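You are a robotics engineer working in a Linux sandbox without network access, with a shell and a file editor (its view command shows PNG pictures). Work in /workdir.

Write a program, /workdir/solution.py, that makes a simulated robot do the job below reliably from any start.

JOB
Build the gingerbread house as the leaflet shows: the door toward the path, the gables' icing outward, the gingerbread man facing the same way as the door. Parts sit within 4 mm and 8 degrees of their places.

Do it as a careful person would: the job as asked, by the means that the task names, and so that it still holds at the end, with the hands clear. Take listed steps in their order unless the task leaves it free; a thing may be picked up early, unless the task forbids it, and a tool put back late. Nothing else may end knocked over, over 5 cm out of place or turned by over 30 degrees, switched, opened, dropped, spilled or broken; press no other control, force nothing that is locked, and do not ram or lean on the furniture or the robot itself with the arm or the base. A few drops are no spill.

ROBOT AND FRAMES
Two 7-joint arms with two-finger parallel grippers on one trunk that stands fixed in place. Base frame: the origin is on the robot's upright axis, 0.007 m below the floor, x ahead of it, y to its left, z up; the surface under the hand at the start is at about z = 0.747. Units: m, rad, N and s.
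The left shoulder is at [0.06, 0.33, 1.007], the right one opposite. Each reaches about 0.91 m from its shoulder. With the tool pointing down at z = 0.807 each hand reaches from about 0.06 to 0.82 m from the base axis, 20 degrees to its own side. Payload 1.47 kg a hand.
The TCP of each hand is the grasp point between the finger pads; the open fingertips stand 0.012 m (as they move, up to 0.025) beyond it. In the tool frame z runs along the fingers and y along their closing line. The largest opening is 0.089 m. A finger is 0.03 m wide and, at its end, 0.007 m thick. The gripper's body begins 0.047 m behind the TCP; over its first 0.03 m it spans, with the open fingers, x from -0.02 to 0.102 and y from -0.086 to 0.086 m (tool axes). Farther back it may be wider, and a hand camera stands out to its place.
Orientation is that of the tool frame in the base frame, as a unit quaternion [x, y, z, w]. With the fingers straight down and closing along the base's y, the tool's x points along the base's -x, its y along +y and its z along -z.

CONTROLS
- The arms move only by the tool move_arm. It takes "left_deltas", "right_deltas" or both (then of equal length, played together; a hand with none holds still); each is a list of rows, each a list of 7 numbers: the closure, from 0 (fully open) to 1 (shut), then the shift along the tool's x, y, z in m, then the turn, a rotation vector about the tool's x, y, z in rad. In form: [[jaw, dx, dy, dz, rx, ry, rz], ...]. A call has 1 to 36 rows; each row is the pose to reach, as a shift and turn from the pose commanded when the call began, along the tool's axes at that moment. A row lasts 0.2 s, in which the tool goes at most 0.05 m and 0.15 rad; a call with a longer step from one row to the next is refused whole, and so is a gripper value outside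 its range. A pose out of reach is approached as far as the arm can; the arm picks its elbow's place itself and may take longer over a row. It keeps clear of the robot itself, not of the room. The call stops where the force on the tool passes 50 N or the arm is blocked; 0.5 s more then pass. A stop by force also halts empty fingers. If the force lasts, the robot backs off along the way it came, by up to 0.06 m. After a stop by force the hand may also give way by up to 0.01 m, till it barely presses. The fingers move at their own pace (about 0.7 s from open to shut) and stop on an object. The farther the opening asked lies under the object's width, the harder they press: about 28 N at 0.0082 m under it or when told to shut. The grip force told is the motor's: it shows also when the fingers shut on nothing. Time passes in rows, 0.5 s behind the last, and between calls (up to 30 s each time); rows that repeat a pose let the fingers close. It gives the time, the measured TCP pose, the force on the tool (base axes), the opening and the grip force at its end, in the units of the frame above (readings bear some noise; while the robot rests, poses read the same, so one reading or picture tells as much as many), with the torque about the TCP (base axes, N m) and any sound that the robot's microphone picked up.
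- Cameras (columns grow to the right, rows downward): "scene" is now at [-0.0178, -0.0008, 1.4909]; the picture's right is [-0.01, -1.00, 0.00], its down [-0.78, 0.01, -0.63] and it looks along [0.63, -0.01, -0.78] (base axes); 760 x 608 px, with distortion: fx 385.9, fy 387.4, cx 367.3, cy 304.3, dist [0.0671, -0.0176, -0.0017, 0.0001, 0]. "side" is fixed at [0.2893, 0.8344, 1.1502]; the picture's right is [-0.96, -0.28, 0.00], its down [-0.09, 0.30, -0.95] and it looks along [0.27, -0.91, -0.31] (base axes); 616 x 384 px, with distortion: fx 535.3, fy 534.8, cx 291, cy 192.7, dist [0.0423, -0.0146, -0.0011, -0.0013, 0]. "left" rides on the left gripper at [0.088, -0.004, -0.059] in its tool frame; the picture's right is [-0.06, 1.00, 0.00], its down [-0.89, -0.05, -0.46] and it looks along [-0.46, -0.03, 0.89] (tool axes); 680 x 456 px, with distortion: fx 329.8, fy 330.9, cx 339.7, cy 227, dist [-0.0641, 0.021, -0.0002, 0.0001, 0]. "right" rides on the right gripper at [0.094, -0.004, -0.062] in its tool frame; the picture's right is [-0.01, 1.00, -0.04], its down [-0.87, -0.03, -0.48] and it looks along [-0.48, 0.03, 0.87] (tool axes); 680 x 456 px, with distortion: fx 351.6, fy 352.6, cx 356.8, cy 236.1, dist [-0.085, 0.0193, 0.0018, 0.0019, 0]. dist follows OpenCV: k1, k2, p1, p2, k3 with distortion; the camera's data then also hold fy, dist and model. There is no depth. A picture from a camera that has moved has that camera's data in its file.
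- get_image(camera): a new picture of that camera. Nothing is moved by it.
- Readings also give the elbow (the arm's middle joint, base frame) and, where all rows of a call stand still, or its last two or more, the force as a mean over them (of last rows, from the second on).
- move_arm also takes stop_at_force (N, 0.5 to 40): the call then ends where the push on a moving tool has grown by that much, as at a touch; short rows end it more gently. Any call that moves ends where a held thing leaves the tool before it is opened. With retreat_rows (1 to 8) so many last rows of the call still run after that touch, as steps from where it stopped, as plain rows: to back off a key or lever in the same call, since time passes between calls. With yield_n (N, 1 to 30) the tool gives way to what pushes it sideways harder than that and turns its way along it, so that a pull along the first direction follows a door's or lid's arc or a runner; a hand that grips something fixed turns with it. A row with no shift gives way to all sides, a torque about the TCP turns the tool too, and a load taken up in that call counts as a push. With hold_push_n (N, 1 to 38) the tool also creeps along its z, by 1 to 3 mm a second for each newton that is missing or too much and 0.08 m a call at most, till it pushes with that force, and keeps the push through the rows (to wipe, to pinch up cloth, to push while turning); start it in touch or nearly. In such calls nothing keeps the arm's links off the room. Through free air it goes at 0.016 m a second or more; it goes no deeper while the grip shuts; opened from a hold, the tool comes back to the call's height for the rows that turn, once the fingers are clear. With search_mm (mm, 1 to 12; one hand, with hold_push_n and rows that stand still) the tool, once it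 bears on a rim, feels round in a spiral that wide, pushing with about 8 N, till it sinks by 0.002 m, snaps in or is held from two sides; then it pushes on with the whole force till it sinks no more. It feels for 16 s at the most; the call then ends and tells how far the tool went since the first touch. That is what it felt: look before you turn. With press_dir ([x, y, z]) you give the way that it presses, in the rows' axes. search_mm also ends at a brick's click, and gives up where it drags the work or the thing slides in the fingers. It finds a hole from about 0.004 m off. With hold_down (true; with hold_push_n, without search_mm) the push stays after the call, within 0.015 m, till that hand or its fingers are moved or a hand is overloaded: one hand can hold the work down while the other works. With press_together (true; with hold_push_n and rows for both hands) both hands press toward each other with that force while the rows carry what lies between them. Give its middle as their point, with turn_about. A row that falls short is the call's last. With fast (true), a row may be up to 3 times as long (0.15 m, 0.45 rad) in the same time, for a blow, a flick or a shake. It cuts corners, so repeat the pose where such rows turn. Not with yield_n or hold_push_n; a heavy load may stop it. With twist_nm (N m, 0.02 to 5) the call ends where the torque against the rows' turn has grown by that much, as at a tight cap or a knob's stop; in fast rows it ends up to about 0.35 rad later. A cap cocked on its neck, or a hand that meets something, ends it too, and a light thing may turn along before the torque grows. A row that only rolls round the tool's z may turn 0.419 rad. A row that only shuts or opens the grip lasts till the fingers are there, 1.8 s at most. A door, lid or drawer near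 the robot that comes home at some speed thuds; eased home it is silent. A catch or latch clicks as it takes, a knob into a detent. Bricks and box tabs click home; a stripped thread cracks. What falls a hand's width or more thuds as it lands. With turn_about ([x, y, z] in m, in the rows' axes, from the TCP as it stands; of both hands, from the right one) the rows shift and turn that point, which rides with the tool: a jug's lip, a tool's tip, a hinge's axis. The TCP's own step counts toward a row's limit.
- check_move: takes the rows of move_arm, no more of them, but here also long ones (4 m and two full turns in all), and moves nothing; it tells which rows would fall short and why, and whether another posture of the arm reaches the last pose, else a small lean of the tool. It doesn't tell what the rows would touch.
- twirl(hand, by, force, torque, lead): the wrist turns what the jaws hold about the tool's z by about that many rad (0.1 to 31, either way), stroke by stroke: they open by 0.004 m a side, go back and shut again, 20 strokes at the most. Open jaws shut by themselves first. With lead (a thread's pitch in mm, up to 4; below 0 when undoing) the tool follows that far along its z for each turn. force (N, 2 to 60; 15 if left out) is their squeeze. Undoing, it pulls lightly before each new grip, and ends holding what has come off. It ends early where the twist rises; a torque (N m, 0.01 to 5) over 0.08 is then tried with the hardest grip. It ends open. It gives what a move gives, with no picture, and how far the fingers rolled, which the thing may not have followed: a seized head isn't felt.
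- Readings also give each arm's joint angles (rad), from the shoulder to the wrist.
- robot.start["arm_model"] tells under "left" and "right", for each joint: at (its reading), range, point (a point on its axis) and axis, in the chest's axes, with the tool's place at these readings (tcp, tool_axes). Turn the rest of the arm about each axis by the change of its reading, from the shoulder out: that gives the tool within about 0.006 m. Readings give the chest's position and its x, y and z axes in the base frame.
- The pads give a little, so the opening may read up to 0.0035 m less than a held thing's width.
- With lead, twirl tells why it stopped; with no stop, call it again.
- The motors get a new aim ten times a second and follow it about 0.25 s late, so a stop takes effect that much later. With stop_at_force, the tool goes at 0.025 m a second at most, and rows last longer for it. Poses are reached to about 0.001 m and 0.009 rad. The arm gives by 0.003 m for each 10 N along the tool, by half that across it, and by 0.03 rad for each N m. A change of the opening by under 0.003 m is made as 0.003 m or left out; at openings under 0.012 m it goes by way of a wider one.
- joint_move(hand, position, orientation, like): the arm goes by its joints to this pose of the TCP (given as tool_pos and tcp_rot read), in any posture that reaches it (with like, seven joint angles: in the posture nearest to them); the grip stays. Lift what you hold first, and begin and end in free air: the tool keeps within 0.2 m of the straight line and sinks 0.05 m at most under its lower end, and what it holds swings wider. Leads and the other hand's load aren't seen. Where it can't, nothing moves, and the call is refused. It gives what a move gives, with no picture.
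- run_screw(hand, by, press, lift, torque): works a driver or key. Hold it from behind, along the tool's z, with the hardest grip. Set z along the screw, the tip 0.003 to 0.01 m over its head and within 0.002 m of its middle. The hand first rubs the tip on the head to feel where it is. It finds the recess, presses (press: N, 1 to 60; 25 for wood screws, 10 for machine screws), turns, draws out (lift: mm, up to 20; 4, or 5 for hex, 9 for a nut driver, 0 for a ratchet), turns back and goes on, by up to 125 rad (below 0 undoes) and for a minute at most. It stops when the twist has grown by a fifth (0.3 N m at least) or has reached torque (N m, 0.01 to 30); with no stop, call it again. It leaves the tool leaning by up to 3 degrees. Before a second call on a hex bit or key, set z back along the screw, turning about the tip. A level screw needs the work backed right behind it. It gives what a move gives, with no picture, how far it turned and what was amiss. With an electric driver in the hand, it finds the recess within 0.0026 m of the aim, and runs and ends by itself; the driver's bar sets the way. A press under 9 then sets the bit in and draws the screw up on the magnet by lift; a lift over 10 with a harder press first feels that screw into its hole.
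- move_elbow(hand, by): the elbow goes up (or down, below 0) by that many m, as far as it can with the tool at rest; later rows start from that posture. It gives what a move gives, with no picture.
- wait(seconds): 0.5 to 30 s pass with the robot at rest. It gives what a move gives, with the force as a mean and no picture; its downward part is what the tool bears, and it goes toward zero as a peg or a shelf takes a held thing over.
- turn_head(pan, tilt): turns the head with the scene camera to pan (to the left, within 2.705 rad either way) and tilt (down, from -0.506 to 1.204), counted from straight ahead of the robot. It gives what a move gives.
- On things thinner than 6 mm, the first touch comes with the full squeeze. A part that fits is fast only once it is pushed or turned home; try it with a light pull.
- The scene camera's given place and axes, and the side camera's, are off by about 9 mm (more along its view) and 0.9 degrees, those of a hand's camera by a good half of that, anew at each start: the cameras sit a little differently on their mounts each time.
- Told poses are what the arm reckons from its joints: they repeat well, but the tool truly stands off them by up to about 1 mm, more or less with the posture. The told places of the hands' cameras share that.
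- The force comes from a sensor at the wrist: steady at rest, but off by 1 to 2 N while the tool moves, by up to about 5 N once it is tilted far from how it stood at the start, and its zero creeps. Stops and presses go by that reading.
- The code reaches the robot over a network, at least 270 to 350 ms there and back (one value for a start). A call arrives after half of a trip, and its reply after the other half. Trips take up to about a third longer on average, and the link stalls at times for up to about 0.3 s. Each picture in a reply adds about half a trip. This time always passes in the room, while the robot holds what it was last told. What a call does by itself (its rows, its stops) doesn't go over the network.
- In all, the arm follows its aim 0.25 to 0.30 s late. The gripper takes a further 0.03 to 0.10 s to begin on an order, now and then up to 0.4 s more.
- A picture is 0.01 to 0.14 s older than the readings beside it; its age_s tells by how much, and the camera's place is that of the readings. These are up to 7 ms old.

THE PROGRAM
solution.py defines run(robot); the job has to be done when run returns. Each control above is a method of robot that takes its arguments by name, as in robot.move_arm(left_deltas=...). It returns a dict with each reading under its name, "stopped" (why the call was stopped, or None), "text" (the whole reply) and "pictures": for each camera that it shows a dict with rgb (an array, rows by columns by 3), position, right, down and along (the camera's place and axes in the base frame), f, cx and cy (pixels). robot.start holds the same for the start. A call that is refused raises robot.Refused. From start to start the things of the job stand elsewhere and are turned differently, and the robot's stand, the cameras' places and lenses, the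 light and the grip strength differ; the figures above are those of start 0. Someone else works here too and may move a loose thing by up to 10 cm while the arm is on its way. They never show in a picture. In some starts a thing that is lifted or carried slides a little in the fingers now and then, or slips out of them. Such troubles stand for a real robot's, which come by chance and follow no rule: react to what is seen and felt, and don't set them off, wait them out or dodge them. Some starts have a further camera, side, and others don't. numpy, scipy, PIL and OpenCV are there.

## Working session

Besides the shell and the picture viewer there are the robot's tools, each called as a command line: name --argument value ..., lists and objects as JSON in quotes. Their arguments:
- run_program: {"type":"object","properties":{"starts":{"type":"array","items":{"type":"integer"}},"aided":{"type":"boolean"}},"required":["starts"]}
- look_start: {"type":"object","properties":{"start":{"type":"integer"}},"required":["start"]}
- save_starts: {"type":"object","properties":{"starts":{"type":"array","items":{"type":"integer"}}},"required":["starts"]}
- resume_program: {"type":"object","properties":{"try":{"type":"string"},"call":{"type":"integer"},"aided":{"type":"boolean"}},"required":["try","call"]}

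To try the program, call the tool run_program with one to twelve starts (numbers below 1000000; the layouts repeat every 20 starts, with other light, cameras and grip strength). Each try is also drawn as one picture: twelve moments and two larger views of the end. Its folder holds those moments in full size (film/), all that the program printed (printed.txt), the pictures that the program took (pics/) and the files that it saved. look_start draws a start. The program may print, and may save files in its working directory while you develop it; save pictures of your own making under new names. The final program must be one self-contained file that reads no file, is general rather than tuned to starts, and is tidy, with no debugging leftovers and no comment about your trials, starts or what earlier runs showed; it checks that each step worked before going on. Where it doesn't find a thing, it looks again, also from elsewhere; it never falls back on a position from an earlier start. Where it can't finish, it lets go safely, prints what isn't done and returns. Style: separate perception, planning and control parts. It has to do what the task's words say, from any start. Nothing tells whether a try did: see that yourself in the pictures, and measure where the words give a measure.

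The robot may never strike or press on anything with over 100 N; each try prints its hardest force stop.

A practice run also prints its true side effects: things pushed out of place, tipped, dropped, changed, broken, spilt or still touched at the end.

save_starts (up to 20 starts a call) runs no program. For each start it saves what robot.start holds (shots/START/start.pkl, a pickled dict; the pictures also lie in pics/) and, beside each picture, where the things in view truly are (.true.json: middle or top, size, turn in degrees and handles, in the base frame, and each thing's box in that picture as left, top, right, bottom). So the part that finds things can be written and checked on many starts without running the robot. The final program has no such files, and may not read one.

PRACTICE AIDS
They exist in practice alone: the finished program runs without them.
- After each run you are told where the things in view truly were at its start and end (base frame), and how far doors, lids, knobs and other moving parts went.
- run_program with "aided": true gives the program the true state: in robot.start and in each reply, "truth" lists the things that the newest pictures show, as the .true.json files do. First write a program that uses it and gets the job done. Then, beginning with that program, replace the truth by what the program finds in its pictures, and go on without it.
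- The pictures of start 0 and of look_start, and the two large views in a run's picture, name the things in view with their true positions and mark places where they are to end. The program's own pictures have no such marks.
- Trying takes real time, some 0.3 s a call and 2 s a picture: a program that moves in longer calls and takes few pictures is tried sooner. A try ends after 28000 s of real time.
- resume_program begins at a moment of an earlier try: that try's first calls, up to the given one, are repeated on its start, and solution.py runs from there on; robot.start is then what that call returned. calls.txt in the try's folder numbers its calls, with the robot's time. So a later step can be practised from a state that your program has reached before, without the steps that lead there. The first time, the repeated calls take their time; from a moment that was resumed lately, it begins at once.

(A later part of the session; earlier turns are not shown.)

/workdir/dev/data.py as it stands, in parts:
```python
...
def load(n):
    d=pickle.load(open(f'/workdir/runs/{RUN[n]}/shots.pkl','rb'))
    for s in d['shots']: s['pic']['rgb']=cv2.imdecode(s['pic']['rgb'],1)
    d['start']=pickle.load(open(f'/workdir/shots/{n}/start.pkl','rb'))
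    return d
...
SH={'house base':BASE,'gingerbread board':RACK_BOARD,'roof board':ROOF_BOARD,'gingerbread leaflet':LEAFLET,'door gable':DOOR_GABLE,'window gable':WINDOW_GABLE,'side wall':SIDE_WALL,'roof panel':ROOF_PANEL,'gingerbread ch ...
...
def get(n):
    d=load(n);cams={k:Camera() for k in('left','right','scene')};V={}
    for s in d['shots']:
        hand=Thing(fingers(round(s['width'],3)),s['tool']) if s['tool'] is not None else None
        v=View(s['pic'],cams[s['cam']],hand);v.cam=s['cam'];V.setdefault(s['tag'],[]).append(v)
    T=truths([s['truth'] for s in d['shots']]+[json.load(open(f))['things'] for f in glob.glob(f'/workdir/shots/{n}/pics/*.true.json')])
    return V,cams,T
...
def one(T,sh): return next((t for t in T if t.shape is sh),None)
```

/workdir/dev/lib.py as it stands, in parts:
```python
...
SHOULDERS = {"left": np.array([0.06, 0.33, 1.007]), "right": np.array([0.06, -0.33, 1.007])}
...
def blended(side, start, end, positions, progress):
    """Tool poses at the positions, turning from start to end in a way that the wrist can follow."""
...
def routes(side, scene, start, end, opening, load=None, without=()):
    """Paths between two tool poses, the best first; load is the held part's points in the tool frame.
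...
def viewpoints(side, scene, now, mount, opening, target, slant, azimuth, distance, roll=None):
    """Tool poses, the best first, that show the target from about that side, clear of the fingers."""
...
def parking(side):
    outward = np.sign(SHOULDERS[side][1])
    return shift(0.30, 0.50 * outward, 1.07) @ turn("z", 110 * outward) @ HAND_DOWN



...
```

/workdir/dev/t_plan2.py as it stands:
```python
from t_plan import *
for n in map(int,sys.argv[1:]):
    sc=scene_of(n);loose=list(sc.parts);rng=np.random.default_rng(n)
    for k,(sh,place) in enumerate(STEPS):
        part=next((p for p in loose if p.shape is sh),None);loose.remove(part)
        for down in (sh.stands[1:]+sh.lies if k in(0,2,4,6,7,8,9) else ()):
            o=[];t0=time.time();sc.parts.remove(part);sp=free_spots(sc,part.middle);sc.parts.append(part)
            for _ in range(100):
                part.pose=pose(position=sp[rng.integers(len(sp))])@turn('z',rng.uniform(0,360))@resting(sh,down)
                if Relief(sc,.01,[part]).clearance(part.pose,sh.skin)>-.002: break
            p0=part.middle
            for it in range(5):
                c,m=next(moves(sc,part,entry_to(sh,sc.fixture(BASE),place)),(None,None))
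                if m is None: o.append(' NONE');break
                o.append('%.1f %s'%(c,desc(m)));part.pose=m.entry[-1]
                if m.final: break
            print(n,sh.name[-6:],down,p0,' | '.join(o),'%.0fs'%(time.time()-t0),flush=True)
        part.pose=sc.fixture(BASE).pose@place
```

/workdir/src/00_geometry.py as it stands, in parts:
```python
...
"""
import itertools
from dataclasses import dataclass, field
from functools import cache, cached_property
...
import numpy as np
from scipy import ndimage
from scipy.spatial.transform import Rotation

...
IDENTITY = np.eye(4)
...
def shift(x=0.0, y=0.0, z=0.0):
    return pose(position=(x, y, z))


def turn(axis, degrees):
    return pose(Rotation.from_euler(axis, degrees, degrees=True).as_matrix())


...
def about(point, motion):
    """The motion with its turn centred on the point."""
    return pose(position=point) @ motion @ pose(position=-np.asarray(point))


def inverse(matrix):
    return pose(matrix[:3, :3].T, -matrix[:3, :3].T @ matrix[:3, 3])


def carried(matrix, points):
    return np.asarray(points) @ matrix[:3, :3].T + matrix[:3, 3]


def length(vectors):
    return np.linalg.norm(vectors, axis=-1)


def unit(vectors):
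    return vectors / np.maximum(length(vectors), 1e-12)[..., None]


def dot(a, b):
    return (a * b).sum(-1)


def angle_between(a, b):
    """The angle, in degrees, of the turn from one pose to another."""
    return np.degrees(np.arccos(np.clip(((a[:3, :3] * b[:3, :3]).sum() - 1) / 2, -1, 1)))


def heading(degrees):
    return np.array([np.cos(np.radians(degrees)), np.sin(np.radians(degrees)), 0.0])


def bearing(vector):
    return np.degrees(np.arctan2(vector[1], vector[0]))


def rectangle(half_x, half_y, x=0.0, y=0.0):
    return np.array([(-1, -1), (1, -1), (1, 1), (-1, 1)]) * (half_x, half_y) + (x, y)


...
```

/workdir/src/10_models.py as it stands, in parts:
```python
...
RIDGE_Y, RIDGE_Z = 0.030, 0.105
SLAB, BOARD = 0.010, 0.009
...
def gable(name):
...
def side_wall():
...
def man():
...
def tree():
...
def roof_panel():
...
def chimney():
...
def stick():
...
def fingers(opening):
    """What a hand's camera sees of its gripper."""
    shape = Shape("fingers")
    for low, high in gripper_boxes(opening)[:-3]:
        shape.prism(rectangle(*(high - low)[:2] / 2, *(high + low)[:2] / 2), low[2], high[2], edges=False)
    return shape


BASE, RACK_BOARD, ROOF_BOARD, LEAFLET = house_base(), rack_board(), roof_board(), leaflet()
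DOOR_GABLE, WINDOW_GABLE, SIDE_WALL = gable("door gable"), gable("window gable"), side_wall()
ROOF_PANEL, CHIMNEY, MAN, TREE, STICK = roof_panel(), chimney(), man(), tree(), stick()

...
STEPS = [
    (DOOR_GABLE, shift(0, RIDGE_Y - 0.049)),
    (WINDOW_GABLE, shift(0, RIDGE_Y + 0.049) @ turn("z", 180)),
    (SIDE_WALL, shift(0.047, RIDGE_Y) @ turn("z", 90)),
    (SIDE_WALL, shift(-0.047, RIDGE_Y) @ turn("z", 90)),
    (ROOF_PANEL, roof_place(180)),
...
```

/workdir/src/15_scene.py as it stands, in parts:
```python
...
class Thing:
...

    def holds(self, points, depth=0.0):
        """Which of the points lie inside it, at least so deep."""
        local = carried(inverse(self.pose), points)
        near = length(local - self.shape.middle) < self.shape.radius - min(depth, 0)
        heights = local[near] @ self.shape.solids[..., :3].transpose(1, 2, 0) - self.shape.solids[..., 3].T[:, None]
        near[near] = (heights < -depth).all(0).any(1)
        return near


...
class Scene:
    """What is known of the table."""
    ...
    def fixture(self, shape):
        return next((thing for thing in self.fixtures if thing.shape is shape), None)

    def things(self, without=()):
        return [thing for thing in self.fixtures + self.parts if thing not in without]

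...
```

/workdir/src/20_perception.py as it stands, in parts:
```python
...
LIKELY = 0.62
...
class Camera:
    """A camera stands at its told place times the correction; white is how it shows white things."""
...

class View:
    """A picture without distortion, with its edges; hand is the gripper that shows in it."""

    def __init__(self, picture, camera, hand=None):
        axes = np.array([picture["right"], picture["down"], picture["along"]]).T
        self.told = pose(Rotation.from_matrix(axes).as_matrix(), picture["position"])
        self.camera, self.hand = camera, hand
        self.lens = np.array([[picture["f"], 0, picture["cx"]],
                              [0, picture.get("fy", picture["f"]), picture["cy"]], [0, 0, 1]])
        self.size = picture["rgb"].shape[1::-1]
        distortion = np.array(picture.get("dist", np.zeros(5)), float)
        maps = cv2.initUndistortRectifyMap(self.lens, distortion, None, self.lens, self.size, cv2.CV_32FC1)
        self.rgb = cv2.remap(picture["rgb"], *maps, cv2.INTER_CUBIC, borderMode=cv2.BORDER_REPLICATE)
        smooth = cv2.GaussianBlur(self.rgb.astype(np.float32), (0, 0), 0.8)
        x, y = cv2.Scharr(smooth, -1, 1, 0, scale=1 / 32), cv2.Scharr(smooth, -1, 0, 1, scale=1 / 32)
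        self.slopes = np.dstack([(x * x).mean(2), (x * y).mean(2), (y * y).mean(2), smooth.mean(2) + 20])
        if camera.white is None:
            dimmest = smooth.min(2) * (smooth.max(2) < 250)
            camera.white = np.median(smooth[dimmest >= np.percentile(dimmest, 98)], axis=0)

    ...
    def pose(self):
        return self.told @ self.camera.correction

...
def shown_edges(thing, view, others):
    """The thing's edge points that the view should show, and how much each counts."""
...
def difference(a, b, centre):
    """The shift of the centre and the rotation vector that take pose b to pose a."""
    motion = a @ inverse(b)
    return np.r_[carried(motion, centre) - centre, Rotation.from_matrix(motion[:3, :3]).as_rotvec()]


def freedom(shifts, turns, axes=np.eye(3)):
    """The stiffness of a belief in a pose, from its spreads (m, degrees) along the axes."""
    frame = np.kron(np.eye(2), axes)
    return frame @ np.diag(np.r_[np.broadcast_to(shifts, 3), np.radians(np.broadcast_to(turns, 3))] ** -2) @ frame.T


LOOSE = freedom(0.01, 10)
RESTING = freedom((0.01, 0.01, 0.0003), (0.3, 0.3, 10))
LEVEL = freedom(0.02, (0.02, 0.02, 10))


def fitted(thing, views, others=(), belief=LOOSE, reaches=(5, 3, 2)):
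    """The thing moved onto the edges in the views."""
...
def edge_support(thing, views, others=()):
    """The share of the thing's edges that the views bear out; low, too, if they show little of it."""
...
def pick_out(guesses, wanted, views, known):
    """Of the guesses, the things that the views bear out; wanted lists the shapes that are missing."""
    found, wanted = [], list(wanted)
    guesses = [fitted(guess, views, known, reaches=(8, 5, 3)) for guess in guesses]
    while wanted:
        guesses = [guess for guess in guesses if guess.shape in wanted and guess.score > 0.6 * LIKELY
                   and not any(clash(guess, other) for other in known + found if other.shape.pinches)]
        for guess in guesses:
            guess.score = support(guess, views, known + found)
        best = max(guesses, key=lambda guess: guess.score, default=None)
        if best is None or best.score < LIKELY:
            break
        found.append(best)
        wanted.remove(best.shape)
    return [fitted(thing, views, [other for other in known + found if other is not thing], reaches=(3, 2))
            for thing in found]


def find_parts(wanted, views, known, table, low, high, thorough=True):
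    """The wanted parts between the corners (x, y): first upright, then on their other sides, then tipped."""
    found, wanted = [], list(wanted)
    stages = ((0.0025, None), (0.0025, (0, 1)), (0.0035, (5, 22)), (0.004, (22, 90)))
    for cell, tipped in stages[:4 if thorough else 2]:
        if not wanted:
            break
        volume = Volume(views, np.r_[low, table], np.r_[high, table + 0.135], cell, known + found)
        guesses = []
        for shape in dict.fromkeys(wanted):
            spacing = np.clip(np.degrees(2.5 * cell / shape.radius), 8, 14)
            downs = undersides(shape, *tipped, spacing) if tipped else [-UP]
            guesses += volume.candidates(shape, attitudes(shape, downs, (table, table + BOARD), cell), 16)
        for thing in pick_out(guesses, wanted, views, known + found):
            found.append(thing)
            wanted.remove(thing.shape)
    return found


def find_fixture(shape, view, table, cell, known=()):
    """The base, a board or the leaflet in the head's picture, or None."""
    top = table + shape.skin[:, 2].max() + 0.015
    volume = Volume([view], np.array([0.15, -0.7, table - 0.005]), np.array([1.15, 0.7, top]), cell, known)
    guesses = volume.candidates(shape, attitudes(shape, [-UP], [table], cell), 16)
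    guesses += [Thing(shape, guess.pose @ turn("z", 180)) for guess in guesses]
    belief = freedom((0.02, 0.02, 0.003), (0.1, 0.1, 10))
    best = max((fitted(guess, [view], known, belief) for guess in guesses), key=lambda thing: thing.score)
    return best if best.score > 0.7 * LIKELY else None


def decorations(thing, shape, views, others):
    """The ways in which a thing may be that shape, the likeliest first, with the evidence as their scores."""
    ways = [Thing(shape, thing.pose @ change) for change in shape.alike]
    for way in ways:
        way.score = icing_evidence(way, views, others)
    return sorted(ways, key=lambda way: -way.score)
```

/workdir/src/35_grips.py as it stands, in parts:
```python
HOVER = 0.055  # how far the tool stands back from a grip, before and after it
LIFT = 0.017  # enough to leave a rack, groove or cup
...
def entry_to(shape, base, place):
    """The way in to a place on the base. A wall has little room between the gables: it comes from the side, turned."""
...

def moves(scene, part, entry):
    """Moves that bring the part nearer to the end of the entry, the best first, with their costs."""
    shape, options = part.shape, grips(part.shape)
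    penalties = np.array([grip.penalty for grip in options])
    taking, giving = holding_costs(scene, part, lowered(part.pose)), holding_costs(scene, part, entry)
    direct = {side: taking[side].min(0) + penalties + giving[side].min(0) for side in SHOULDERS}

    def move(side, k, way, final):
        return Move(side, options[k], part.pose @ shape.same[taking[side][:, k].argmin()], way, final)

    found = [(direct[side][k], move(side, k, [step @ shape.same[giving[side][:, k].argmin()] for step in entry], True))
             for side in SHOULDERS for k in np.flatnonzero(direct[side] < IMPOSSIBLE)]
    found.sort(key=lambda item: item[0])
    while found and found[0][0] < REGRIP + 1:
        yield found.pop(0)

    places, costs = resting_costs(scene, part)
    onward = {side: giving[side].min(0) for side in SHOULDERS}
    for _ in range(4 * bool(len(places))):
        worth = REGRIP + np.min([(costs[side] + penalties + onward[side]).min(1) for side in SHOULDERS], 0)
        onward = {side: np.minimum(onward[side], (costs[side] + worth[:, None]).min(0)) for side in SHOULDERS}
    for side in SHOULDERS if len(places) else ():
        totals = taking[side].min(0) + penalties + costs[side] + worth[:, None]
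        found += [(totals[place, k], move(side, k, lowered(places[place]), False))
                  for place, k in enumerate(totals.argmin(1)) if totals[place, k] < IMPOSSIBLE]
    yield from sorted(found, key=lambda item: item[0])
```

```bash
cd /workdir
cat > src/40_control.py <<'E'


# ======================================================================================
# Control
# ======================================================================================

FULL_OPENING = 0.089
SQUEEZE = 0.0055  # an opening so far under a part's width holds it without breaking it
MOST_ROWS = 36


class Trouble(Exception):
    """A step did not go as planned."""


def in_steps(poses, step, turning=7.0):
    """The path through the poses, cut into rows of at most that length and turn."""
    poses = np.array(poses)
    sizes = [max(length(b[:3, 3] - a[:3, 3]) / step, angle_between(a, b) / turning) + 1e-6
             for a, b in zip(poses, poses[1:])]
    along = np.r_[0, np.cumsum(sizes)]
    bends = dot(*(unit(np.diff(poses[:, :3, 3], axis=0))[part] for part in (slice(1, None), slice(-1))))
    corners = [0, *along[1:-1][(bends < 0.85) & (np.minimum(sizes[1:], sizes[:-1]) > 0.01)], along[-1]]
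    rows = []
    for first, last in zip(corners, corners[1:]):
        for mark in np.linspace(first, last, int(np.ceil(last - first)) + 1)[1:]:
            k = min(np.searchsorted(along, mark), len(sizes))
            a, b, share = poses[k - 1], poses[k], (mark - along[k - 1]) / sizes[k - 1]
            swing = Rotation.from_matrix(a[:3, :3].T @ b[:3, :3]).as_rotvec()
            rows.append(pose(a[:3, :3] @ Rotation.from_rotvec(share * swing).as_matrix(),
                             a[:3, 3] + share * (b[:3, 3] - a[:3, 3])))
    return rows


class Arm:
    """One arm. Its rows count from the measured pose, so that a short move also takes out the arm's sag."""

    def __init__(self, robot, side):
        self.robot, self.side = robot, side
        self.read(robot.start)
        self.opening = FULL_OPENING
        self.holding = False

    def read(self, reply):
        rotation = Rotation.from_quat(reply[f"{self.side}_tcp_rot"]).as_matrix()
        self.pose = pose(rotation, reply[f"{self.side}_tool_pos"])
        self.width = reply[f"{self.side}_width"]
        self.squeeze = reply[f"{self.side}_gripper_force"]

    def deltas(self, poses):
        jaw = float(np.clip(1 - self.opening / FULL_OPENING, 0, 1))
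        steps = [inverse(self.pose) @ target for target in poses]
        return {f"{self.side}_deltas": [
            [jaw, *step[:3, 3].tolist(), *Rotation.from_matrix(step[:3, :3]).as_rotvec().tolist()] for step in steps]}

    def can_follow(self, poses):
        rows = in_steps([self.pose, *poses], 0.05)
        rows = [rows[k] for k in np.unique(np.linspace(0, len(rows) - 1, MOST_ROWS).round().astype(int))]
        try:
            return "fall short" not in self.robot.check_move(**self.deltas(rows))["text"]
        except self.robot.Refused:
            return False

    def follow(self, poses, step=0.04, touch=None):
        """Moves through the poses. With touch (N) it stops at such a push, and tells whether it did."""
        rows = in_steps([self.pose, *poses], step)
        rows += rows[-1:]
        return any(self.send(rows[first:first + MOST_ROWS], touch) for first in range(0, len(rows), MOST_ROWS))

    def send(self, rows, touch=None):
        try:
            reply = self.robot.move_arm(**self.deltas(rows), **({"stop_at_force": touch} if touch else {}))
        except self.robot.Refused as refusal:
            raise Trouble(f"a move was refused: {refusal}") from None
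        self.read(reply)
        stopped = reply["stopped"] or ""
        if self.holding and ("left the tool" in stopped or self.squeeze < 2.5):
            self.holding = False
            raise Trouble("the part slipped out of the fingers")
        if "as much as was asked" in stopped:
            return True
        if stopped or "out of reach" in reply["text"] or length((self.pose - rows[-1])[:3, 3]) > 0.008:
            raise Trouble(f"the {self.side} arm was held up")
        return False

    def unwind(self):
        """Turns the wrist away from the end of its range."""
        model = self.robot.start["arm_model"][self.side]
        wound = model["at"][6] * np.sign(np.dot(model["axis"][6], model["tool_axes"][2]))
        self.follow([self.pose @ turn("z", np.degrees(np.clip(wound, -1.8, 1.8) - wound))])

    def open(self, opening):
        self.holding = False
        if abs(opening - self.opening) > 0.001:
            self.opening = opening
            self.send([self.pose] * 2)

    def close_on(self, width):
        """Grips, and tells whether something of that width is between the pads."""
        self.open(width - SQUEEZE)
        self.holding = self.squeeze > 4 and abs(self.width - width) < 0.004
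        return self.holding


class Arms:
    """Both arms: one works while the other is parked."""

    def __init__(self, robot, scene):
        self.scene = scene
        self.both = {side: Arm(robot, side) for side in SHOULDERS}

    def take_turn(self, side):
        for arm in self.both.values():
            if arm.side != side:
                self.park(arm)
        return self.both[side]

    def park(self, arm):
        if length((arm.pose - parking(arm.side))[:3, 3]) > 0.02:
            self.go(arm, parking(arm.side))

    def go(self, arm, target, load=None):
        """Travels clear of all things; load is the held part's points in the tool frame."""
        for path in itertools.islice(routes(arm.side, self.scene, arm.pose, target, arm.opening, load), 4):
            if arm.can_follow(path[1:]):
                arm.follow(path[1:], 0.04 if load is None else 0.025)
                return
        raise Trouble(f"the {arm.side} arm found no way")
E
cat > src/50_survey.py <<'E'


# ======================================================================================
# The job
# ======================================================================================

# Viewpoints round the base, as the wrist's roll, the slant, the side and the distance.
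CALIBRATION_VIEWS = ((2.2, 35, -20, 0.30), (1.1, 12, -90, 0.26), (0, 12, 180, 0.32), (0, 35, 0, 0.30),
                     (-1.1, 38, 70, 0.27), (-2.2, 8, 0, 0.30))
# Viewpoints over a stretch of table, as the place along it, the slant and the side.
SCAN_VIEWS = ((-0.09, 30, -90), (-0.06, 10, 0), (-0.09, 35, 70), (0, 28, 180), (0.08, 35, -90), (0.06, 5, 0),
              (0.08, 35, 90), (0, 30, 0))


class Surveyor:
    """Takes pictures and keeps the scene up to date."""

    def __init__(self, robot, scene, arms):
        self.robot, self.scene, self.arms = robot, scene, arms
        self.cameras = {name: Camera() for name in ("scene", *SHOULDERS)}
        self.mounts = {side: inverse(arm.pose) @ camera_pose(robot.start["pictures"][side])
                       for side, arm in arms.both.items()}

    def picture(self, arm):
        reply = self.robot.get_image(camera=arm.side)
        arm.read(reply)
        return View(reply["pictures"][arm.side], self.cameras[arm.side], Thing(fingers(round(arm.width, 3)), arm.pose))

    def head_picture(self, pan, tilt):
        self.robot.turn_head(pan=pan, tilt=tilt)
        return View(self.robot.get_image(camera="scene")["pictures"]["scene"], self.cameras["scene"])

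    def look(self, side, target, slant, azimuth, distance, roll=None):
        """A list with a view of the target from about that side, or an empty one."""
        arm = self.arms.take_turn(side)
        options = viewpoints(side, self.scene, arm.pose, self.mounts[side], arm.opening, target, slant, azimuth,
                             distance, roll)
        for tool in itertools.islice(options, 5):
            with suppress(Trouble):
                self.arms.go(arm, tool)
                return [self.picture(arm)]
        return []

    def find_fixtures(self):
        """Finds the base, the boards and the leaflet, and corrects the hands' cameras on the base."""
        scene = self.scene
        for pan, tilt in ((0, 0.9), (0.35, 0.8), (-0.35, 0.8), (0, 1.1), (0, 0.65)):
            view, scene.fixtures = self.head_picture(pan, tilt), []
            for shape in (BASE, RACK_BOARD, ROOF_BOARD, LEAFLET):
                scene.fixtures += filter(None, [find_fixture(shape, view, scene.table, scene.fixtures)])
            if scene.fixture(BASE) and self.calibrate():
                return
        raise Trouble("the house base was not found")

    def calibrate(self):
        base, views = self.scene.fixture(BASE), []
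        for side, outward in (("right", -1), ("left", 1)):
            home = bearing(SHOULDERS[side] - base.middle)
            for roll, slant, azimuth, distance in CALIBRATION_VIEWS:
                views += self.look(side, base.middle, slant, home + outward * azimuth, distance, -outward * roll)
        found = calibrated(base, views)
        if found:
            offset = pose(position=found.middle - base.middle)
            for thing in self.scene.fixtures:
                thing.pose = offset @ thing.pose
            base.pose, self.scene.table = found.pose, found.pose[2, 3] - SLAB
        return bool(found)

    def scan(self, frame, stretch=1.0):
        """Looks over a stretch of table along the frame's y, checks what should be there and finds what is missing."""
        scene, centre = self.scene, frame[:3, 3]
        side = min(SHOULDERS, key=lambda side: length(SHOULDERS[side] - centre))
        views = [view for place, slant, azimuth in SCAN_VIEWS for view in self.look(
            side, carried(frame, (0, stretch * place, 0.03)), slant, bearing(frame[:3, 0]) + azimuth, 0.27)]
        for board in filter(None, map(scene.fixture, (RACK_BOARD, ROOF_BOARD))):
            if length(board.middle - centre) < 0.05:
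                board.pose = refitted_board(board, views, scene.things(without=[board]), scene.table).pose
        for part in [part for part in scene.parts if length(part.middle - centre) < 0.2]:
            if self.confirm(part, views) is False:
                scene.parts.remove(part)
        corners = carried(frame, np.insert(rectangle(0.16, 0.16 + 0.07 * stretch), 2, 0, axis=1))[:, :2]
        missing = scene.missing()
        found = find_parts(missing, views, scene.things(), scene.table, corners.min(0), corners.max(0))
        scene.parts += decorated(found, missing, views, scene.things())

    def search(self, near=None):
        """Finds the missing parts: first near the given point, then on the boards, then all over the table."""
        scene = self.scene
        frames = [(board.pose, 1.0) for board in map(scene.fixture, (ROOF_BOARD, RACK_BOARD, BASE)) if board]
        frames += [(shift(x, y, scene.table), 1.0) for x in (0.35, 0.62) for y in (0, 0.33, -0.33)]
        if near is not None:
            frames.sort(key=lambda item: length(item[0][:2, 3] - near[:2]))
            frames.insert(0, (shift(*near[:2], scene.table), 0.3))
        scene.unseen = 0.11
        for frame, stretch in frames:
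            self.scan(frame, stretch)
            if not scene.missing():
                scene.unseen = 0.0
                return
        raise Trouble("not found: " + ", ".join(shape.name for shape in scene.missing()))

    def confirm(self, part, views):
        """Whether the part is about where it was thought to be, which corrects that; None if too little shows."""
        others = self.scene.things(without=[part])
        if visible_share(part, views, others) < 0.1:
            return None
        found = refitted(part, views, others)
        if found.score > 0.85 * LIKELY:
            part.pose = found.pose
        return bool(found.score > 0.85 * LIKELY)

    def confirm_base(self, views, others=()):
        """Whether the base is about where it was thought to be; the house goes with it when that is corrected."""
        scene = self.scene
        base, house = scene.fixture(BASE), scene.house()
        found = fitted(base, views, [*scene.things(without=[base]), *others], STANDING, (8, 5, 3, 2))
        if found.score > 0.85 * LIKELY:
            motion = found.pose @ inverse(base.pose)
            for thing in [base, *filter(None, house)]:
                thing.pose = motion @ thing.pose
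        return found.score > 0.85 * LIKELY
E
cat > src/60_job.py <<'E'


# Shifts (along and across the part) to try, in turn, when it lands on a rim.
FEELING = ((0, 0), (1, 0), (-1, 0), (0, 1), (0, -1), (1, 1), (-1, -1), (1, -1), (-1, 1), (2, 0), (-2, 0), (0, 2),
           (0, -2))


class Builder:
    """Fills the places in the leaflet's order, one checked move at a time."""

    def __init__(self, robot):
        self.scene = Scene(table=0.745, unseen=0.17)
        self.arms = Arms(robot, self.scene)
        self.surveyor = Surveyor(robot, self.scene, self.arms)
        self.held = None  # the part in the fingers, with its pose in the tool frame

    def build(self):
        for arm in self.arms.both.values():
            arm.unwind()
            self.arms.park(arm)
        self.surveyor.find_fixtures()
        self.surveyor.search()
        attempts = [0] * len(STEPS)
        while None in self.scene.house() or not self.inspect():
            step = self.scene.house().index(None)
            attempts[step] += 1
            if attempts[step] > 9:
                raise Trouble(f"the {STEPS[step][0].name} would not go in its place")
            self.advance(step)

    def advance(self, step):
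        """Moves a part into the step's place, or to where it can be gripped better."""
        part, move = self.plan(step)
        arm = self.arms.take_turn(move.side)
        try:
            self.take(arm, part, move)
            self.put(arm, move, part)
        except Trouble as trouble:
            print(f"{part.shape.name}: {trouble}")
            self.recover(arm, part, move)
        else:
            self.check(arm, part)

    def plan(self, step):
        scene, (shape, place) = self.scene, STEPS[step]
        base, house = scene.fixture(BASE), scene.house()
        entry = entry_to(shape, base, adapted(shape, place, base, house))
        parts = [part for part in scene.parts if part.shape is shape and part not in house]
        refused = []
        options = [zip(moves(scene, part, entry), itertools.repeat(part)) for part in parts]
        for (_, move), part in heapq.merge(*options, key=lambda option: option[0][0]):
            tools = [where @ move.grip.tool for where in (move.origin, move.entry[-1])]
            if len(refused) < 25 and not any(side == move.side and max(map(angle_between, tools, others)) < 20
                                             for side, others in refused):
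                arm = self.arms.both[move.side]
                if arm.can_follow(trial_path(arm.side, arm.pose, tools)):
                    return part, move
                refused.append((move.side, tools))
        raise Trouble(f"the {shape.name} cannot be gripped where it is")

    def take(self, arm, part, move):
        grip = move.grip
        tool = inverse(part.pose) @ move.origin @ grip.tool
        arm.open(grip.opening)
        self.arms.go(arm, part.pose @ tool @ shift(z=-HOVER))
        for back in (0.035, 0.0):
            if not self.surveyor.confirm(part, [self.surveyor.picture(arm)]):
                raise Trouble("it is not where it was")
            if arm.follow([part.pose @ tool @ shift(z=-back)], 0.008, touch=4):
                raise Trouble("the fingers met something")
        if not arm.close_on(grip.width):
            raise Trouble("the fingers missed it")
        x, _, z = (inverse(arm.pose) @ part.pose @ tool)[:3, 3]
        self.scene.parts.remove(part)
        self.held = Thing(part.shape, shift(x, 0, z) @ inverse(grip.tool))
        arm.follow([shift(z=LIFT) @ arm.pose], 0.005)

    def tool_for(self, place):
        return place @ inverse(self.held.pose)

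    def sight(self, arm, on_base):
        """Measures the held part, and the base with it, in one picture."""
        view, part = self.surveyor.picture(arm), Thing(self.held.shape, arm.pose @ self.held.pose)
        if on_base and not self.surveyor.confirm_base([view], [part]):
            raise Trouble("the base is not where it was")
        self.held.pose = inverse(arm.pose) @ fitted_in_hand(part, view, self.scene.things()).pose

    def put(self, arm, move, part):
        base = self.scene.fixture(BASE)
        *way, seat = [inverse(base.pose) @ place for place in move.entry]
        self.arms.go(arm, shift(z=0.008) @ self.tool_for(base.pose @ way[0]), self.held.points)
        self.sight(arm, move.final)
        for place in way:
            if arm.follow([self.tool_for(base.pose @ place)], 0.006, touch=4):
                raise Trouble("it met something on its way in")
            self.sight(arm, move.final)
        along, across = (0.0006, 0.0006) if part.shape is STICK else (0.002, 0.001)
        for x, y in FEELING:
            aside = pose(position=(base.pose @ seat)[:3, :3] @ (x * along, y * across, 0) * (1, 1, 0))
            height = self.lower(arm, aside @ base.pose @ seat)
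            if height < 0.0045:
                break
            arm.follow([shift(z=max(0.003, LIFT - height)) @ arm.pose], 0.004)
            self.sight(arm, move.final)
        else:
            raise Trouble("it does not go in")
        part.pose = base.pose @ seat
        self.release(arm, part, move.grip)

    def lower(self, arm, place):
        """Lowers the held part until it touches, and tells how high over the place it stays."""
        tool = self.tool_for(place)
        arm.follow([shift(z=max(0.0, (arm.pose - tool)[2, 3])) @ tool], 0.004)
        if not arm.follow([shift(z=-0.005) @ tool], 0.0012, touch=3):
            raise Trouble("nothing bears it")
        return (arm.pose - tool)[2, 3]

    def release(self, arm, part, grip):
        self.held = None
        self.scene.parts.append(part)
        arm.open(grip.opening)
        arm.follow([arm.pose @ shift(z=-HOVER)], 0.012)

    def recover(self, arm, part, move):
        """Ends with free fingers and with all parts found."""
        raise Trouble("stop")

    def check(self, arm, part):
        """Looks at a part that was just let go, and at its neighbours."""
        scene, surveyor = self.scene, self.surveyor
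        outward = part.middle - carried(scene.fixture(BASE).pose, (0, RIDGE_Y - 0.005, 0))
        views = [surveyor.picture(arm), *surveyor.look(arm.side, part.middle, 40, bearing(outward), 0.23)]
        surveyor.confirm_base(views)
        doubted = [other for other in scene.parts
                   if length(other.middle - part.middle) < 0.12 and surveyor.confirm(other, views) is False]
        if doubted:
            surveyor.search(doubted[0].middle)

    def inspect(self):
        """Looks at the house from all sides, and tells whether all parts are in their places."""
        self.surveyor.search(self.scene.fixture(BASE).middle)
        return None not in self.scene.house()

    def finish(self):
        for arm in self.arms.both.values():
            with suppress(Trouble):
                self.arms.park(arm)
        undone = [shape.name for (shape, _), part in zip(STEPS, self.scene.house()) if part is None]
        print("Not in place: " + ", ".join(undone) if undone else "The gingerbread house is built.")


def run(robot):
    builder = Builder(robot)
    try:
        builder.build()
    except Trouble as trouble:
        print(f"Stopped: {trouble}.")
    builder.finish()
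E
python3 - <<'E'
p='/workdir/src/00_geometry.py';s=open(p).read()
s=s.replace("import itertools\n","import heapq\nimport itertools\nfrom contextlib import suppress\n").replace("from scipy import ndimage\n","")
open(p,'w').write(s)

p='/workdir/src/15_scene.py';s=open(p).read()
s=s.replace('''    def holds(self''','''    def fills(self, shape, place):
        """Whether it is such a part and sits in that place, with a margin to the job's 4 mm and 8 degrees."""
        if self.shape is not shape or length(self.middle - carried(place, shape.middle)) > 0.0033:
            return False
        if shape is STICK:
            return abs(dot(self.pose[:3, 2], place[:3, 2])) > np.cos(np.radians(6.5))
        return min(angle_between(self.pose, place @ same) for same in shape.same) < 6.5

    def holds(self''')
s=s.replace('''    def things(self, without=()):''','''    def house(self):
        """For each of the leaflet's steps, the part that is in its place, or None."""
        base = self.fixture(BASE)
        return [next((part for part in self.parts if part.fills(shape, base.pose @ place)), None)
                for shape, place in STEPS]

    def missing(self):
        shapes = [shape for shape, _ in STEPS]
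        for part in self.parts:
            shapes.remove(part.shape)
        return shapes

    def things(self, without=()):''')
open(p,'w').write(s)

p='/workdir/src/20_perception.py';s=open(p).read()
s=s.replace('''class View:
''','''def camera_pose(picture):
    axes = np.array([picture["right"], picture["down"], picture["along"]]).T
    return pose(Rotation.from_matrix(axes).as_matrix(), picture["position"])


class View:
''')
s=s.replace('''        axes = np.array([picture["right"], picture["down"], picture["along"]]).T
        self.told = pose(Rotation.from_matrix(axes).as_matrix(), picture["position"])
        self.camera, self.hand = camera, hand
''','''        self.told, self.camera, self.hand = camera_pose(picture), camera, hand
''')
s=s.replace('''RESTING = freedom((0.01, 0.01, 0.0003), (0.3, 0.3, 10))
LEVEL = freedom(0.02, (0.02, 0.02, 10))
''','''STANDING = freedom((0.002, 0.002, 0.0002), (0.02, 0.02, 1))
LEVEL = freedom((0.02, 0.02, 0.0005), (0.02, 0.02, 10))
''')
s=s.replace('''def find_fixture(shape, view, table, cell, known=()):
    """The base, a board or the leaflet in the head's picture, or None."""
''','''def find_fixture(shape, view, table, known):
    """The base, a board or the leaflet in the head's picture, or None."""
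    cell = 0.008 if shape is LEAFLET else 0.005
''')
s=s.replace('''    belief = freedom((0.02, 0.02, 0.003), (0.1, 0.1, 10))
''','''    if shape is LEAFLET:  # it faces the robot
        guesses = [guess for guess in guesses if dot(guess.pose[:3, 1], guess.middle) > 0]
    belief = freedom((0.02, 0.02, 0.003), (0.1, 0.1, 10))
''')
s+='''

def decorated(things, wanted, views, known):
    """The things, turned as their icing shows; gables have one form, so they share out the wanted names."""
    def likeliest(thing, shape):
        return decorations(thing, shape, views, [other for other in known + things if other is not thing])[0]

    gables = [thing for thing in things if thing.shape in GABLES]
    namings = itertools.permutations([shape for shape in wanted if shape in GABLES], len(gables))
    gables = max((list(map(likeliest, gables, names)) for names in namings),
                 key=lambda named: sum(thing.score for thing in named))
    return gables + [likeliest(thing, thing.shape) for thing in things if thing.shape not in GABLES]


def calibrated(rough, views):
    """The base, found from a rough pose while the cameras are corrected, or None."""
    for yaw, x, y in [(0, 0, 0), (180, 0, 0), *((0, *0.02 * heading(side)[:2]) for side in range(0, 360, 60))]:
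        for view in views:
            view.camera.correction = IDENTITY
        base = Thing(BASE, shift(x, y) @ rough.pose @ turn("z", yaw))
        calibrate(base, views)
        if edge_support(base, views) > 0.49:
            return base
    return None


def refitted_board(board, views, others, table):
    start = shift(z=table + BOARD - board.pose[2, 3]) @ board.pose
    guesses = [Thing(board.shape, start @ turn("z", yaw) @ shift(y=y)) for yaw in (0, 180) for y in (0, -0.02, 0.02)]
    return max((fitted(guess, views, others, LEVEL, (24, 16, 10, 6, 3)) for guess in guesses),
               key=lambda thing: thing.score)


def visible_share(thing, views, others):
    """How much of the thing's edges the views should show; about 0.4 for each free view."""
    return sum(shown_edges(thing, view, others)[1].sum() for view in views) / len(thing.shape.edges)


def refitted(thing, views, others):
    """A thing that should be about where it was."""
    near = fitted(thing, views, others, freedom((0.001, 0.001, 0.0005), (0.7, 0.7, 1.5)), (4, 3, 2))
    far = fitted(thing, views, others, freedom(0.004, 5), (14, 9, 5, 3, 2))
    return far if far.score > near.score + 0.12 else near


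def fitted_in_hand(thing, view, others):
    """The held part, which may have slid or turned between the pads."""
    tool = view.hand.pose
    kept = fitted(thing, [view], others, freedom((0.001, 0.0005, 0.0005), (0.5, 0.7, 1), tool[:3, :3]), (4, 3, 2))
    belief = freedom((0.003, 0.0005, 0.003), (0.5, 4, 2), tool[:3, :3])
    slides = [tool @ shift(x, 0, z) @ turn("y", angle) @ inverse(tool)
              for x, z, angle in itertools.product((-0.003, 0, 0.003), (0, 0.004), (-4, 0, 4))]
    slid = max((fitted(Thing(thing.shape, slide @ thing.pose), [view], others, belief, (7, 4, 2)) for slide in slides),
               key=lambda guess: guess.score)
    return slid if slid.score > kept.score + 0.06 else kept
'''
s=s.replace('''        for shape in dict.fromkeys(wanted):
            spacing''','''        for shape in dict.fromkeys(wanted):
            spacing''')
s=s.replace('''    found, wanted = [], list(wanted)
    stages''','''    found, wanted = [], [DOOR_GABLE if shape in GABLES else shape for shape in wanted]
    stages''')
open(p,'w').write(s)

p='/workdir/src/10_models.py';s=open(p).read()
s=s.replace('''DOOR_GABLE, WINDOW_GABLE, SIDE_WALL = gable("door gable"), gable("window gable"), side_wall()
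ROOF_PANEL, CHIMNEY, MAN, TREE, STICK = roof_panel(), chimney(), man(), tree(), stick()''','''GABLES = DOOR_GABLE, WINDOW_GABLE = gable("door gable"), gable("window gable")
SIDE_WALL, ROOF_PANEL, CHIMNEY, MAN, TREE, STICK = side_wall(), roof_panel(), chimney(), man(), tree(), stick()''')
open(p,'w').write(s)

p='/workdir/src/35_grips.py';s=open(p).read()
s=s.replace('''def moves(scene''','''def adapted(shape, place, base, house):
    """The gables go to the outer side of their grooves, and a wall midway between them as they stand."""
    if shape in GABLES:
        return place @ shift(y=-0.0005)
    if shape is SIDE_WALL:
        middle = np.mean([carried(inverse(base.pose), part.middle)[1] for part in house[:len(GABLES)]])
        return shift(y=middle - RIDGE_Y) @ place
    return place


def trial_path(side, start, tools):
    """A plain path through the tool poses, to ask the arm about."""
    share, path = np.linspace(0, 1, 9), [start]
    for tool in tools:
        above = shift(z=0.04) @ tool @ shift(z=-HOVER)
        path += [*blended(side, path[-1], above, np.linspace(path[-1][:3, 3], above[:3, 3], 9), share), tool, above]
    return path[1:]


def moves(scene''')
open(p,'w').write(s)
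E
python3 build.py; cd dev; cat > t_fix.py <<'E'
from data import *
import time
F=pickle.load(open('fit.pkl','rb'));C=pickle.load(open('cal.pkl','rb'))
for n in map(int,sys.argv[1:]):
    V,c,T=get(n);t0=time.time();H=V['head'][0];o=[];fx=[]
    T=[Thing(SH[t['name']],P) for t,P in F[n]]
    for sh in(BASE,RACK_BOARD,ROOF_BOARD,LEAFLET):
        f=find_fixture(sh,H,.745,fx)
        if f: fx.append(f)
    def err(f):
        t=one(T,f.shape);return '%s %.2f '%(f.shape.name[:4],f.score)+(str((difference(f.pose,t.pose,t.middle)[[0,1,2,5]]*[1e3,1e3,1e3,57.3]).round().astype(int).tolist()) if t else str(f.pose[:2,3].round(2)))
    o+=[err(f) for f in fx];t1=time.time()
    B=calibrated(fx[0],V['base']);t2=time.time()
    if B:
        o.append('=> '+err(B));off=pose(position=B.middle-fx[0].middle)
        for f in fx[1:]:
            f.pose=off@f.pose
            if f.shape is LEAFLET: o.append(err(f))
            else: o.append(err(refitted_board(f,V['left' if f.shape is RACK_BOARD else 'right'],[B],B.pose[2,3]-SLAB)))
    print(n,' | '.join(o),'%.0f %.0f %.0f'%(t1-t0,t2-t1,time.time()-t2),flush=True)
E
./par.sh t_fix.py $(seq 0 19)
```

```text
1 hous 1.19 [6, 16, 2, 0] | rack 0.60 [5, 18, 0, 0] | roof 0.88 [6, 15, 1, 0] | leaf 1.04 [30, 11, -4, -2] | => hous 1.18 [0, 0, 0, 0] | rack 0.82 [0, 0, 0, 0] | roof 1.01 [0, 0, 0, 0] | leaf 1.04 [24, -4, -7, -2] 5 1 2
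0 hous 1.19 [-5, 8, 3, 1] | rack 0.66 [-6, 9, 0, 1] | roof 0.95 [-2, 7, 2, 1] | leaf 1.07 [19, 6, -1, 0] | => hous 1.27 [0, 0, 0, 0] | rack 0.80 [0, 0, 0, 0] | roof 0.98 [0, 0, 0, 0] | leaf 1.07 [24, -2, -4, 0] 5 1 2
3 hous 1.31 [9, -9, 1, 0] | rack 0.81 [8, -10, -1, 0] | roof 1.02 [9, -9, 2, 0] | leaf 1.59 [8, -8, 4, 1] | => hous 1.24 [0, 0, 0, 0] | rack 0.89 [0, 0, 0, 0] | roof 1.13 [0, 0, 0, 0] | leaf 1.59 [-1, 1, 4, 1] 5 1 2
2 hous 1.29 [3, -9, 0, -1] | rack 0.69 [13, -9, 1, -1] | roof 1.01 [1, -8, 0, -1] | leaf 1.48 [4, -14, 3, -1] | => hous 1.24 [0, 0, 0, 0] | rack 0.58 [4, 0, 1, 0] | roof 1.06 [0, 0, 0, 0] | leaf 1.48 [0, -4, 3, -1] 6 1 2
5 hous 1.31 [3, -3, 9, 0] | rack 0.73 [2, -5, 7, 0] | roof 0.98 [5, -2, 10, 0] | leaf 1.63 [2, -2, 12, 2] | => hous 1.25 [0, 0, 0, 0] | rack 0.85 [0, 0, 0, 0] | roof 1.04 [0, 0, 0, 0] | leaf 1.63 [-1, 2, 4, 2] 5 1 2
4 hous 1.12 [-9, 20, -7, 0] | rack 0.59 [-12, 16, -4, 0] | roof 0.82 [-10, 26, -8, 1] | leaf 1.34 [-9, 21, -12, 0] | => hous 1.21 [0, 0, 0, 0] | rack 0.89 [-1, 0, -1, 0] | roof 1.18 [0, 0, 0, 0] | leaf 1.34 [0, 0, -4, 0] 6 1 2
6 hous 1.27 [-4, -6, 0, 0] | rack 0.70 [-2, -5, -2, 0] | roof 0.97 [-6, -5, -1, 0] | leaf 1.56 [-7, -7, 9, -1] | => hous 1.11 [0, 0, 0, 0] | rack 0.85 [0, 0, 0, 0] | roof 0.93 [0, 0, 0, 0] | leaf 1.56 [-3, -1, 9, -1] 6 1 2
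7 hous 1.19 [-7, -20, 4, -1] | rack 0.63 [-3, -14, 0, -1] | roof 0.65 [-14, -28, 0, -1] | leaf 0.94 [20, -21, -1, -1] | => hous 1.07 [0, 0, 0, 0] | rack 0.77 [0, 0, 0, 0] | roof 0.84 [0, 0, 0, 0] | leaf 0.94 [27, -1, -5, -1] 6 1 2
8 hous 1.26 [-14, 3, 10, 1] | rack 0.67 [-17, -1, 14, 1] | roof 0.90 [-11, 7, 14, 1] | leaf 1.57 [-12, 7, 10, 1] | => hous 1.20 [0, 0, 0, 0] | rack 0.80 [0, 0, 0, 0] | roof 0.91 [0, 0, 0, 0] | leaf 1.57 [2, 4, 0, 1] 6 1 2
9 hous 1.30 [-15, -13, 15, 0] | rack 0.83 [-13, -13, 15, -1] | roof 0.94 [-18, -13, 17, 0] | leaf 1.53 [-15, -16, 18, 0] | => hous 1.16 [0, 0, 0, 0] | rack 0.73 [0, 0, 0, 0] | roof 1.13 [0, 0, 0, 0] | leaf 1.53 [0, -2, 3, 0] 6 1 2
10 hous 1.19 [10, 20, 5, 0] | rack 0.72 [16, 23, 5, 0] | roof 0.81 [8, 18, 3, 0] | leaf 1.16 [10, 19, 8, -1] | => hous 1.18 [0, 0, 0, 0] | rack 0.79 [0, 0, 1, 0] | roof 0.89 [0, 0, 0, 0] | leaf 1.16 [0, -2, 4, -1] 6 1 2
11 hous 1.31 [6, 11, -3, -1] | rack 0.72 [10, 12, -2, 0] | roof 1.09 [3, 12, -6, -1] | leaf 1.60 [3, 8, 4, -2] | => hous 1.03 [0, 0, 0, 0] | rack 0.83 [0, 0, 0, 0] | roof 0.86 [0, 0, 0, 0] | leaf 1.60 [-3, -3, 7, -2] 6 1 2
13 hous 1.19 [9, -8, 4, 0] | rack 0.68 [8, -12, 6, 0] | roof 0.96 [11, -6, 6, 0] | leaf 1.55 [13, -6, 2, 0] | => hous 1.20 [0, 0, 0, 0] | rack 0.84 [0, 0, 0, 0] | roof 1.10 [0, 0, 0, 0] | leaf 1.55 [3, 2, -2, 0] 5 1 2
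12 hous 0.86 [-23, 21, 10, 1] | rack 0.57 [-23, 12, 12, 1] | roof 0.66 [-17, 27, 13, 1] | leaf 1.31 [-23, 27, -4, 0] | => hous 1.30 [0, 0, 0, 0] | rack 0.83 [0, 0, 0, 0] | roof 1.00 [0, 0, 0, 0] | leaf 1.31 [0, 6, -14, 0] 5 2 2
14 hous 1.07 [11, -22, 3, 0] | rack 0.79 [8, -21, 0, 0] | roof 0.59 [19, -27, 2, -1] | leaf 0.94 [41, -35, -1, 2] | => hous 1.02 [0, 0, 0, 0] | rack 0.72 [0, 0, 1, 0] | roof 0.96 [0, 0, 0, 0] | leaf 0.94 [30, -13, -5, 2] 6 1 2
15 hous 1.18 [7, -13, 7, 0] | rack 0.65 [8, -10, 4, 0] | roof 0.90 [6, -14, 8, 0] | leaf 1.50 [5, -14, 18, 0] | => hous 1.01 [0, 0, 0, 0] | rack 0.73 [0, 0, 0, 0] | roof 1.00 [0, 0, 0, 0] | leaf 1.50 [-2, -1, 11, 0] 5 1 2
17 hous 0.89 [-10, -5, 4, -1] | rack 0.58 [-5, -11, 7, -1] | roof 0.59 [-17, 4, 6, -2] | leaf 1.30 [-5, -13, -7, -1] | => hous 1.03 [0, 0, 0, 0] | rack 0.76 [1, 0, 0, 0] | roof 0.92 [0, 0, 0, 0] | leaf 1.30 [5, -8, -12, -1] 6 1 2
16 hous 1.17 [-31, 5, 2, 1] | rack 0.58 [-33, 1, 9, 0] | roof 0.88 [-26, 8, 8, 1] | leaf 1.37 [-35, 5, 0, 1] | => hous 1.20 [0, 0, 0, 0] | rack 0.80 [0, 0, 0, 0] | roof 1.01 [0, 0, 0, 0] | leaf 1.37 [-4, 1, -2, 1] 6 2 2
18 hous 1.25 [-6, 14, -1, 1] | rack 0.65 [-8, 15, -1, 1] | roof 0.93 [-2, 12, -1, 1] | leaf 1.45 [-7, 18, 5, 0] | => hous 1.09 [0, 0, 0, 0] | rack 0.72 [0, 0, 0, 0] | roof 1.06 [0, 0, 0, 0] | leaf 1.45 [-2, 4, 6, 0] 6 1 2
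19 hous 1.26 [-17, 9, 2, -1] | rack 0.76 [-13, 9, 5, -1] | roof 0.88 [-17, 11, 2, 0] | leaf 1.43 [-16, 7, 1, -1] | => hous 1.01 [0, 0, 0, 0] | rack 0.74 [1, 0, 1, 0] | roof 1.06 [0, 0, 0, 0] | leaf 1.43 [1, -2, -1, -1] 6 1 2
```

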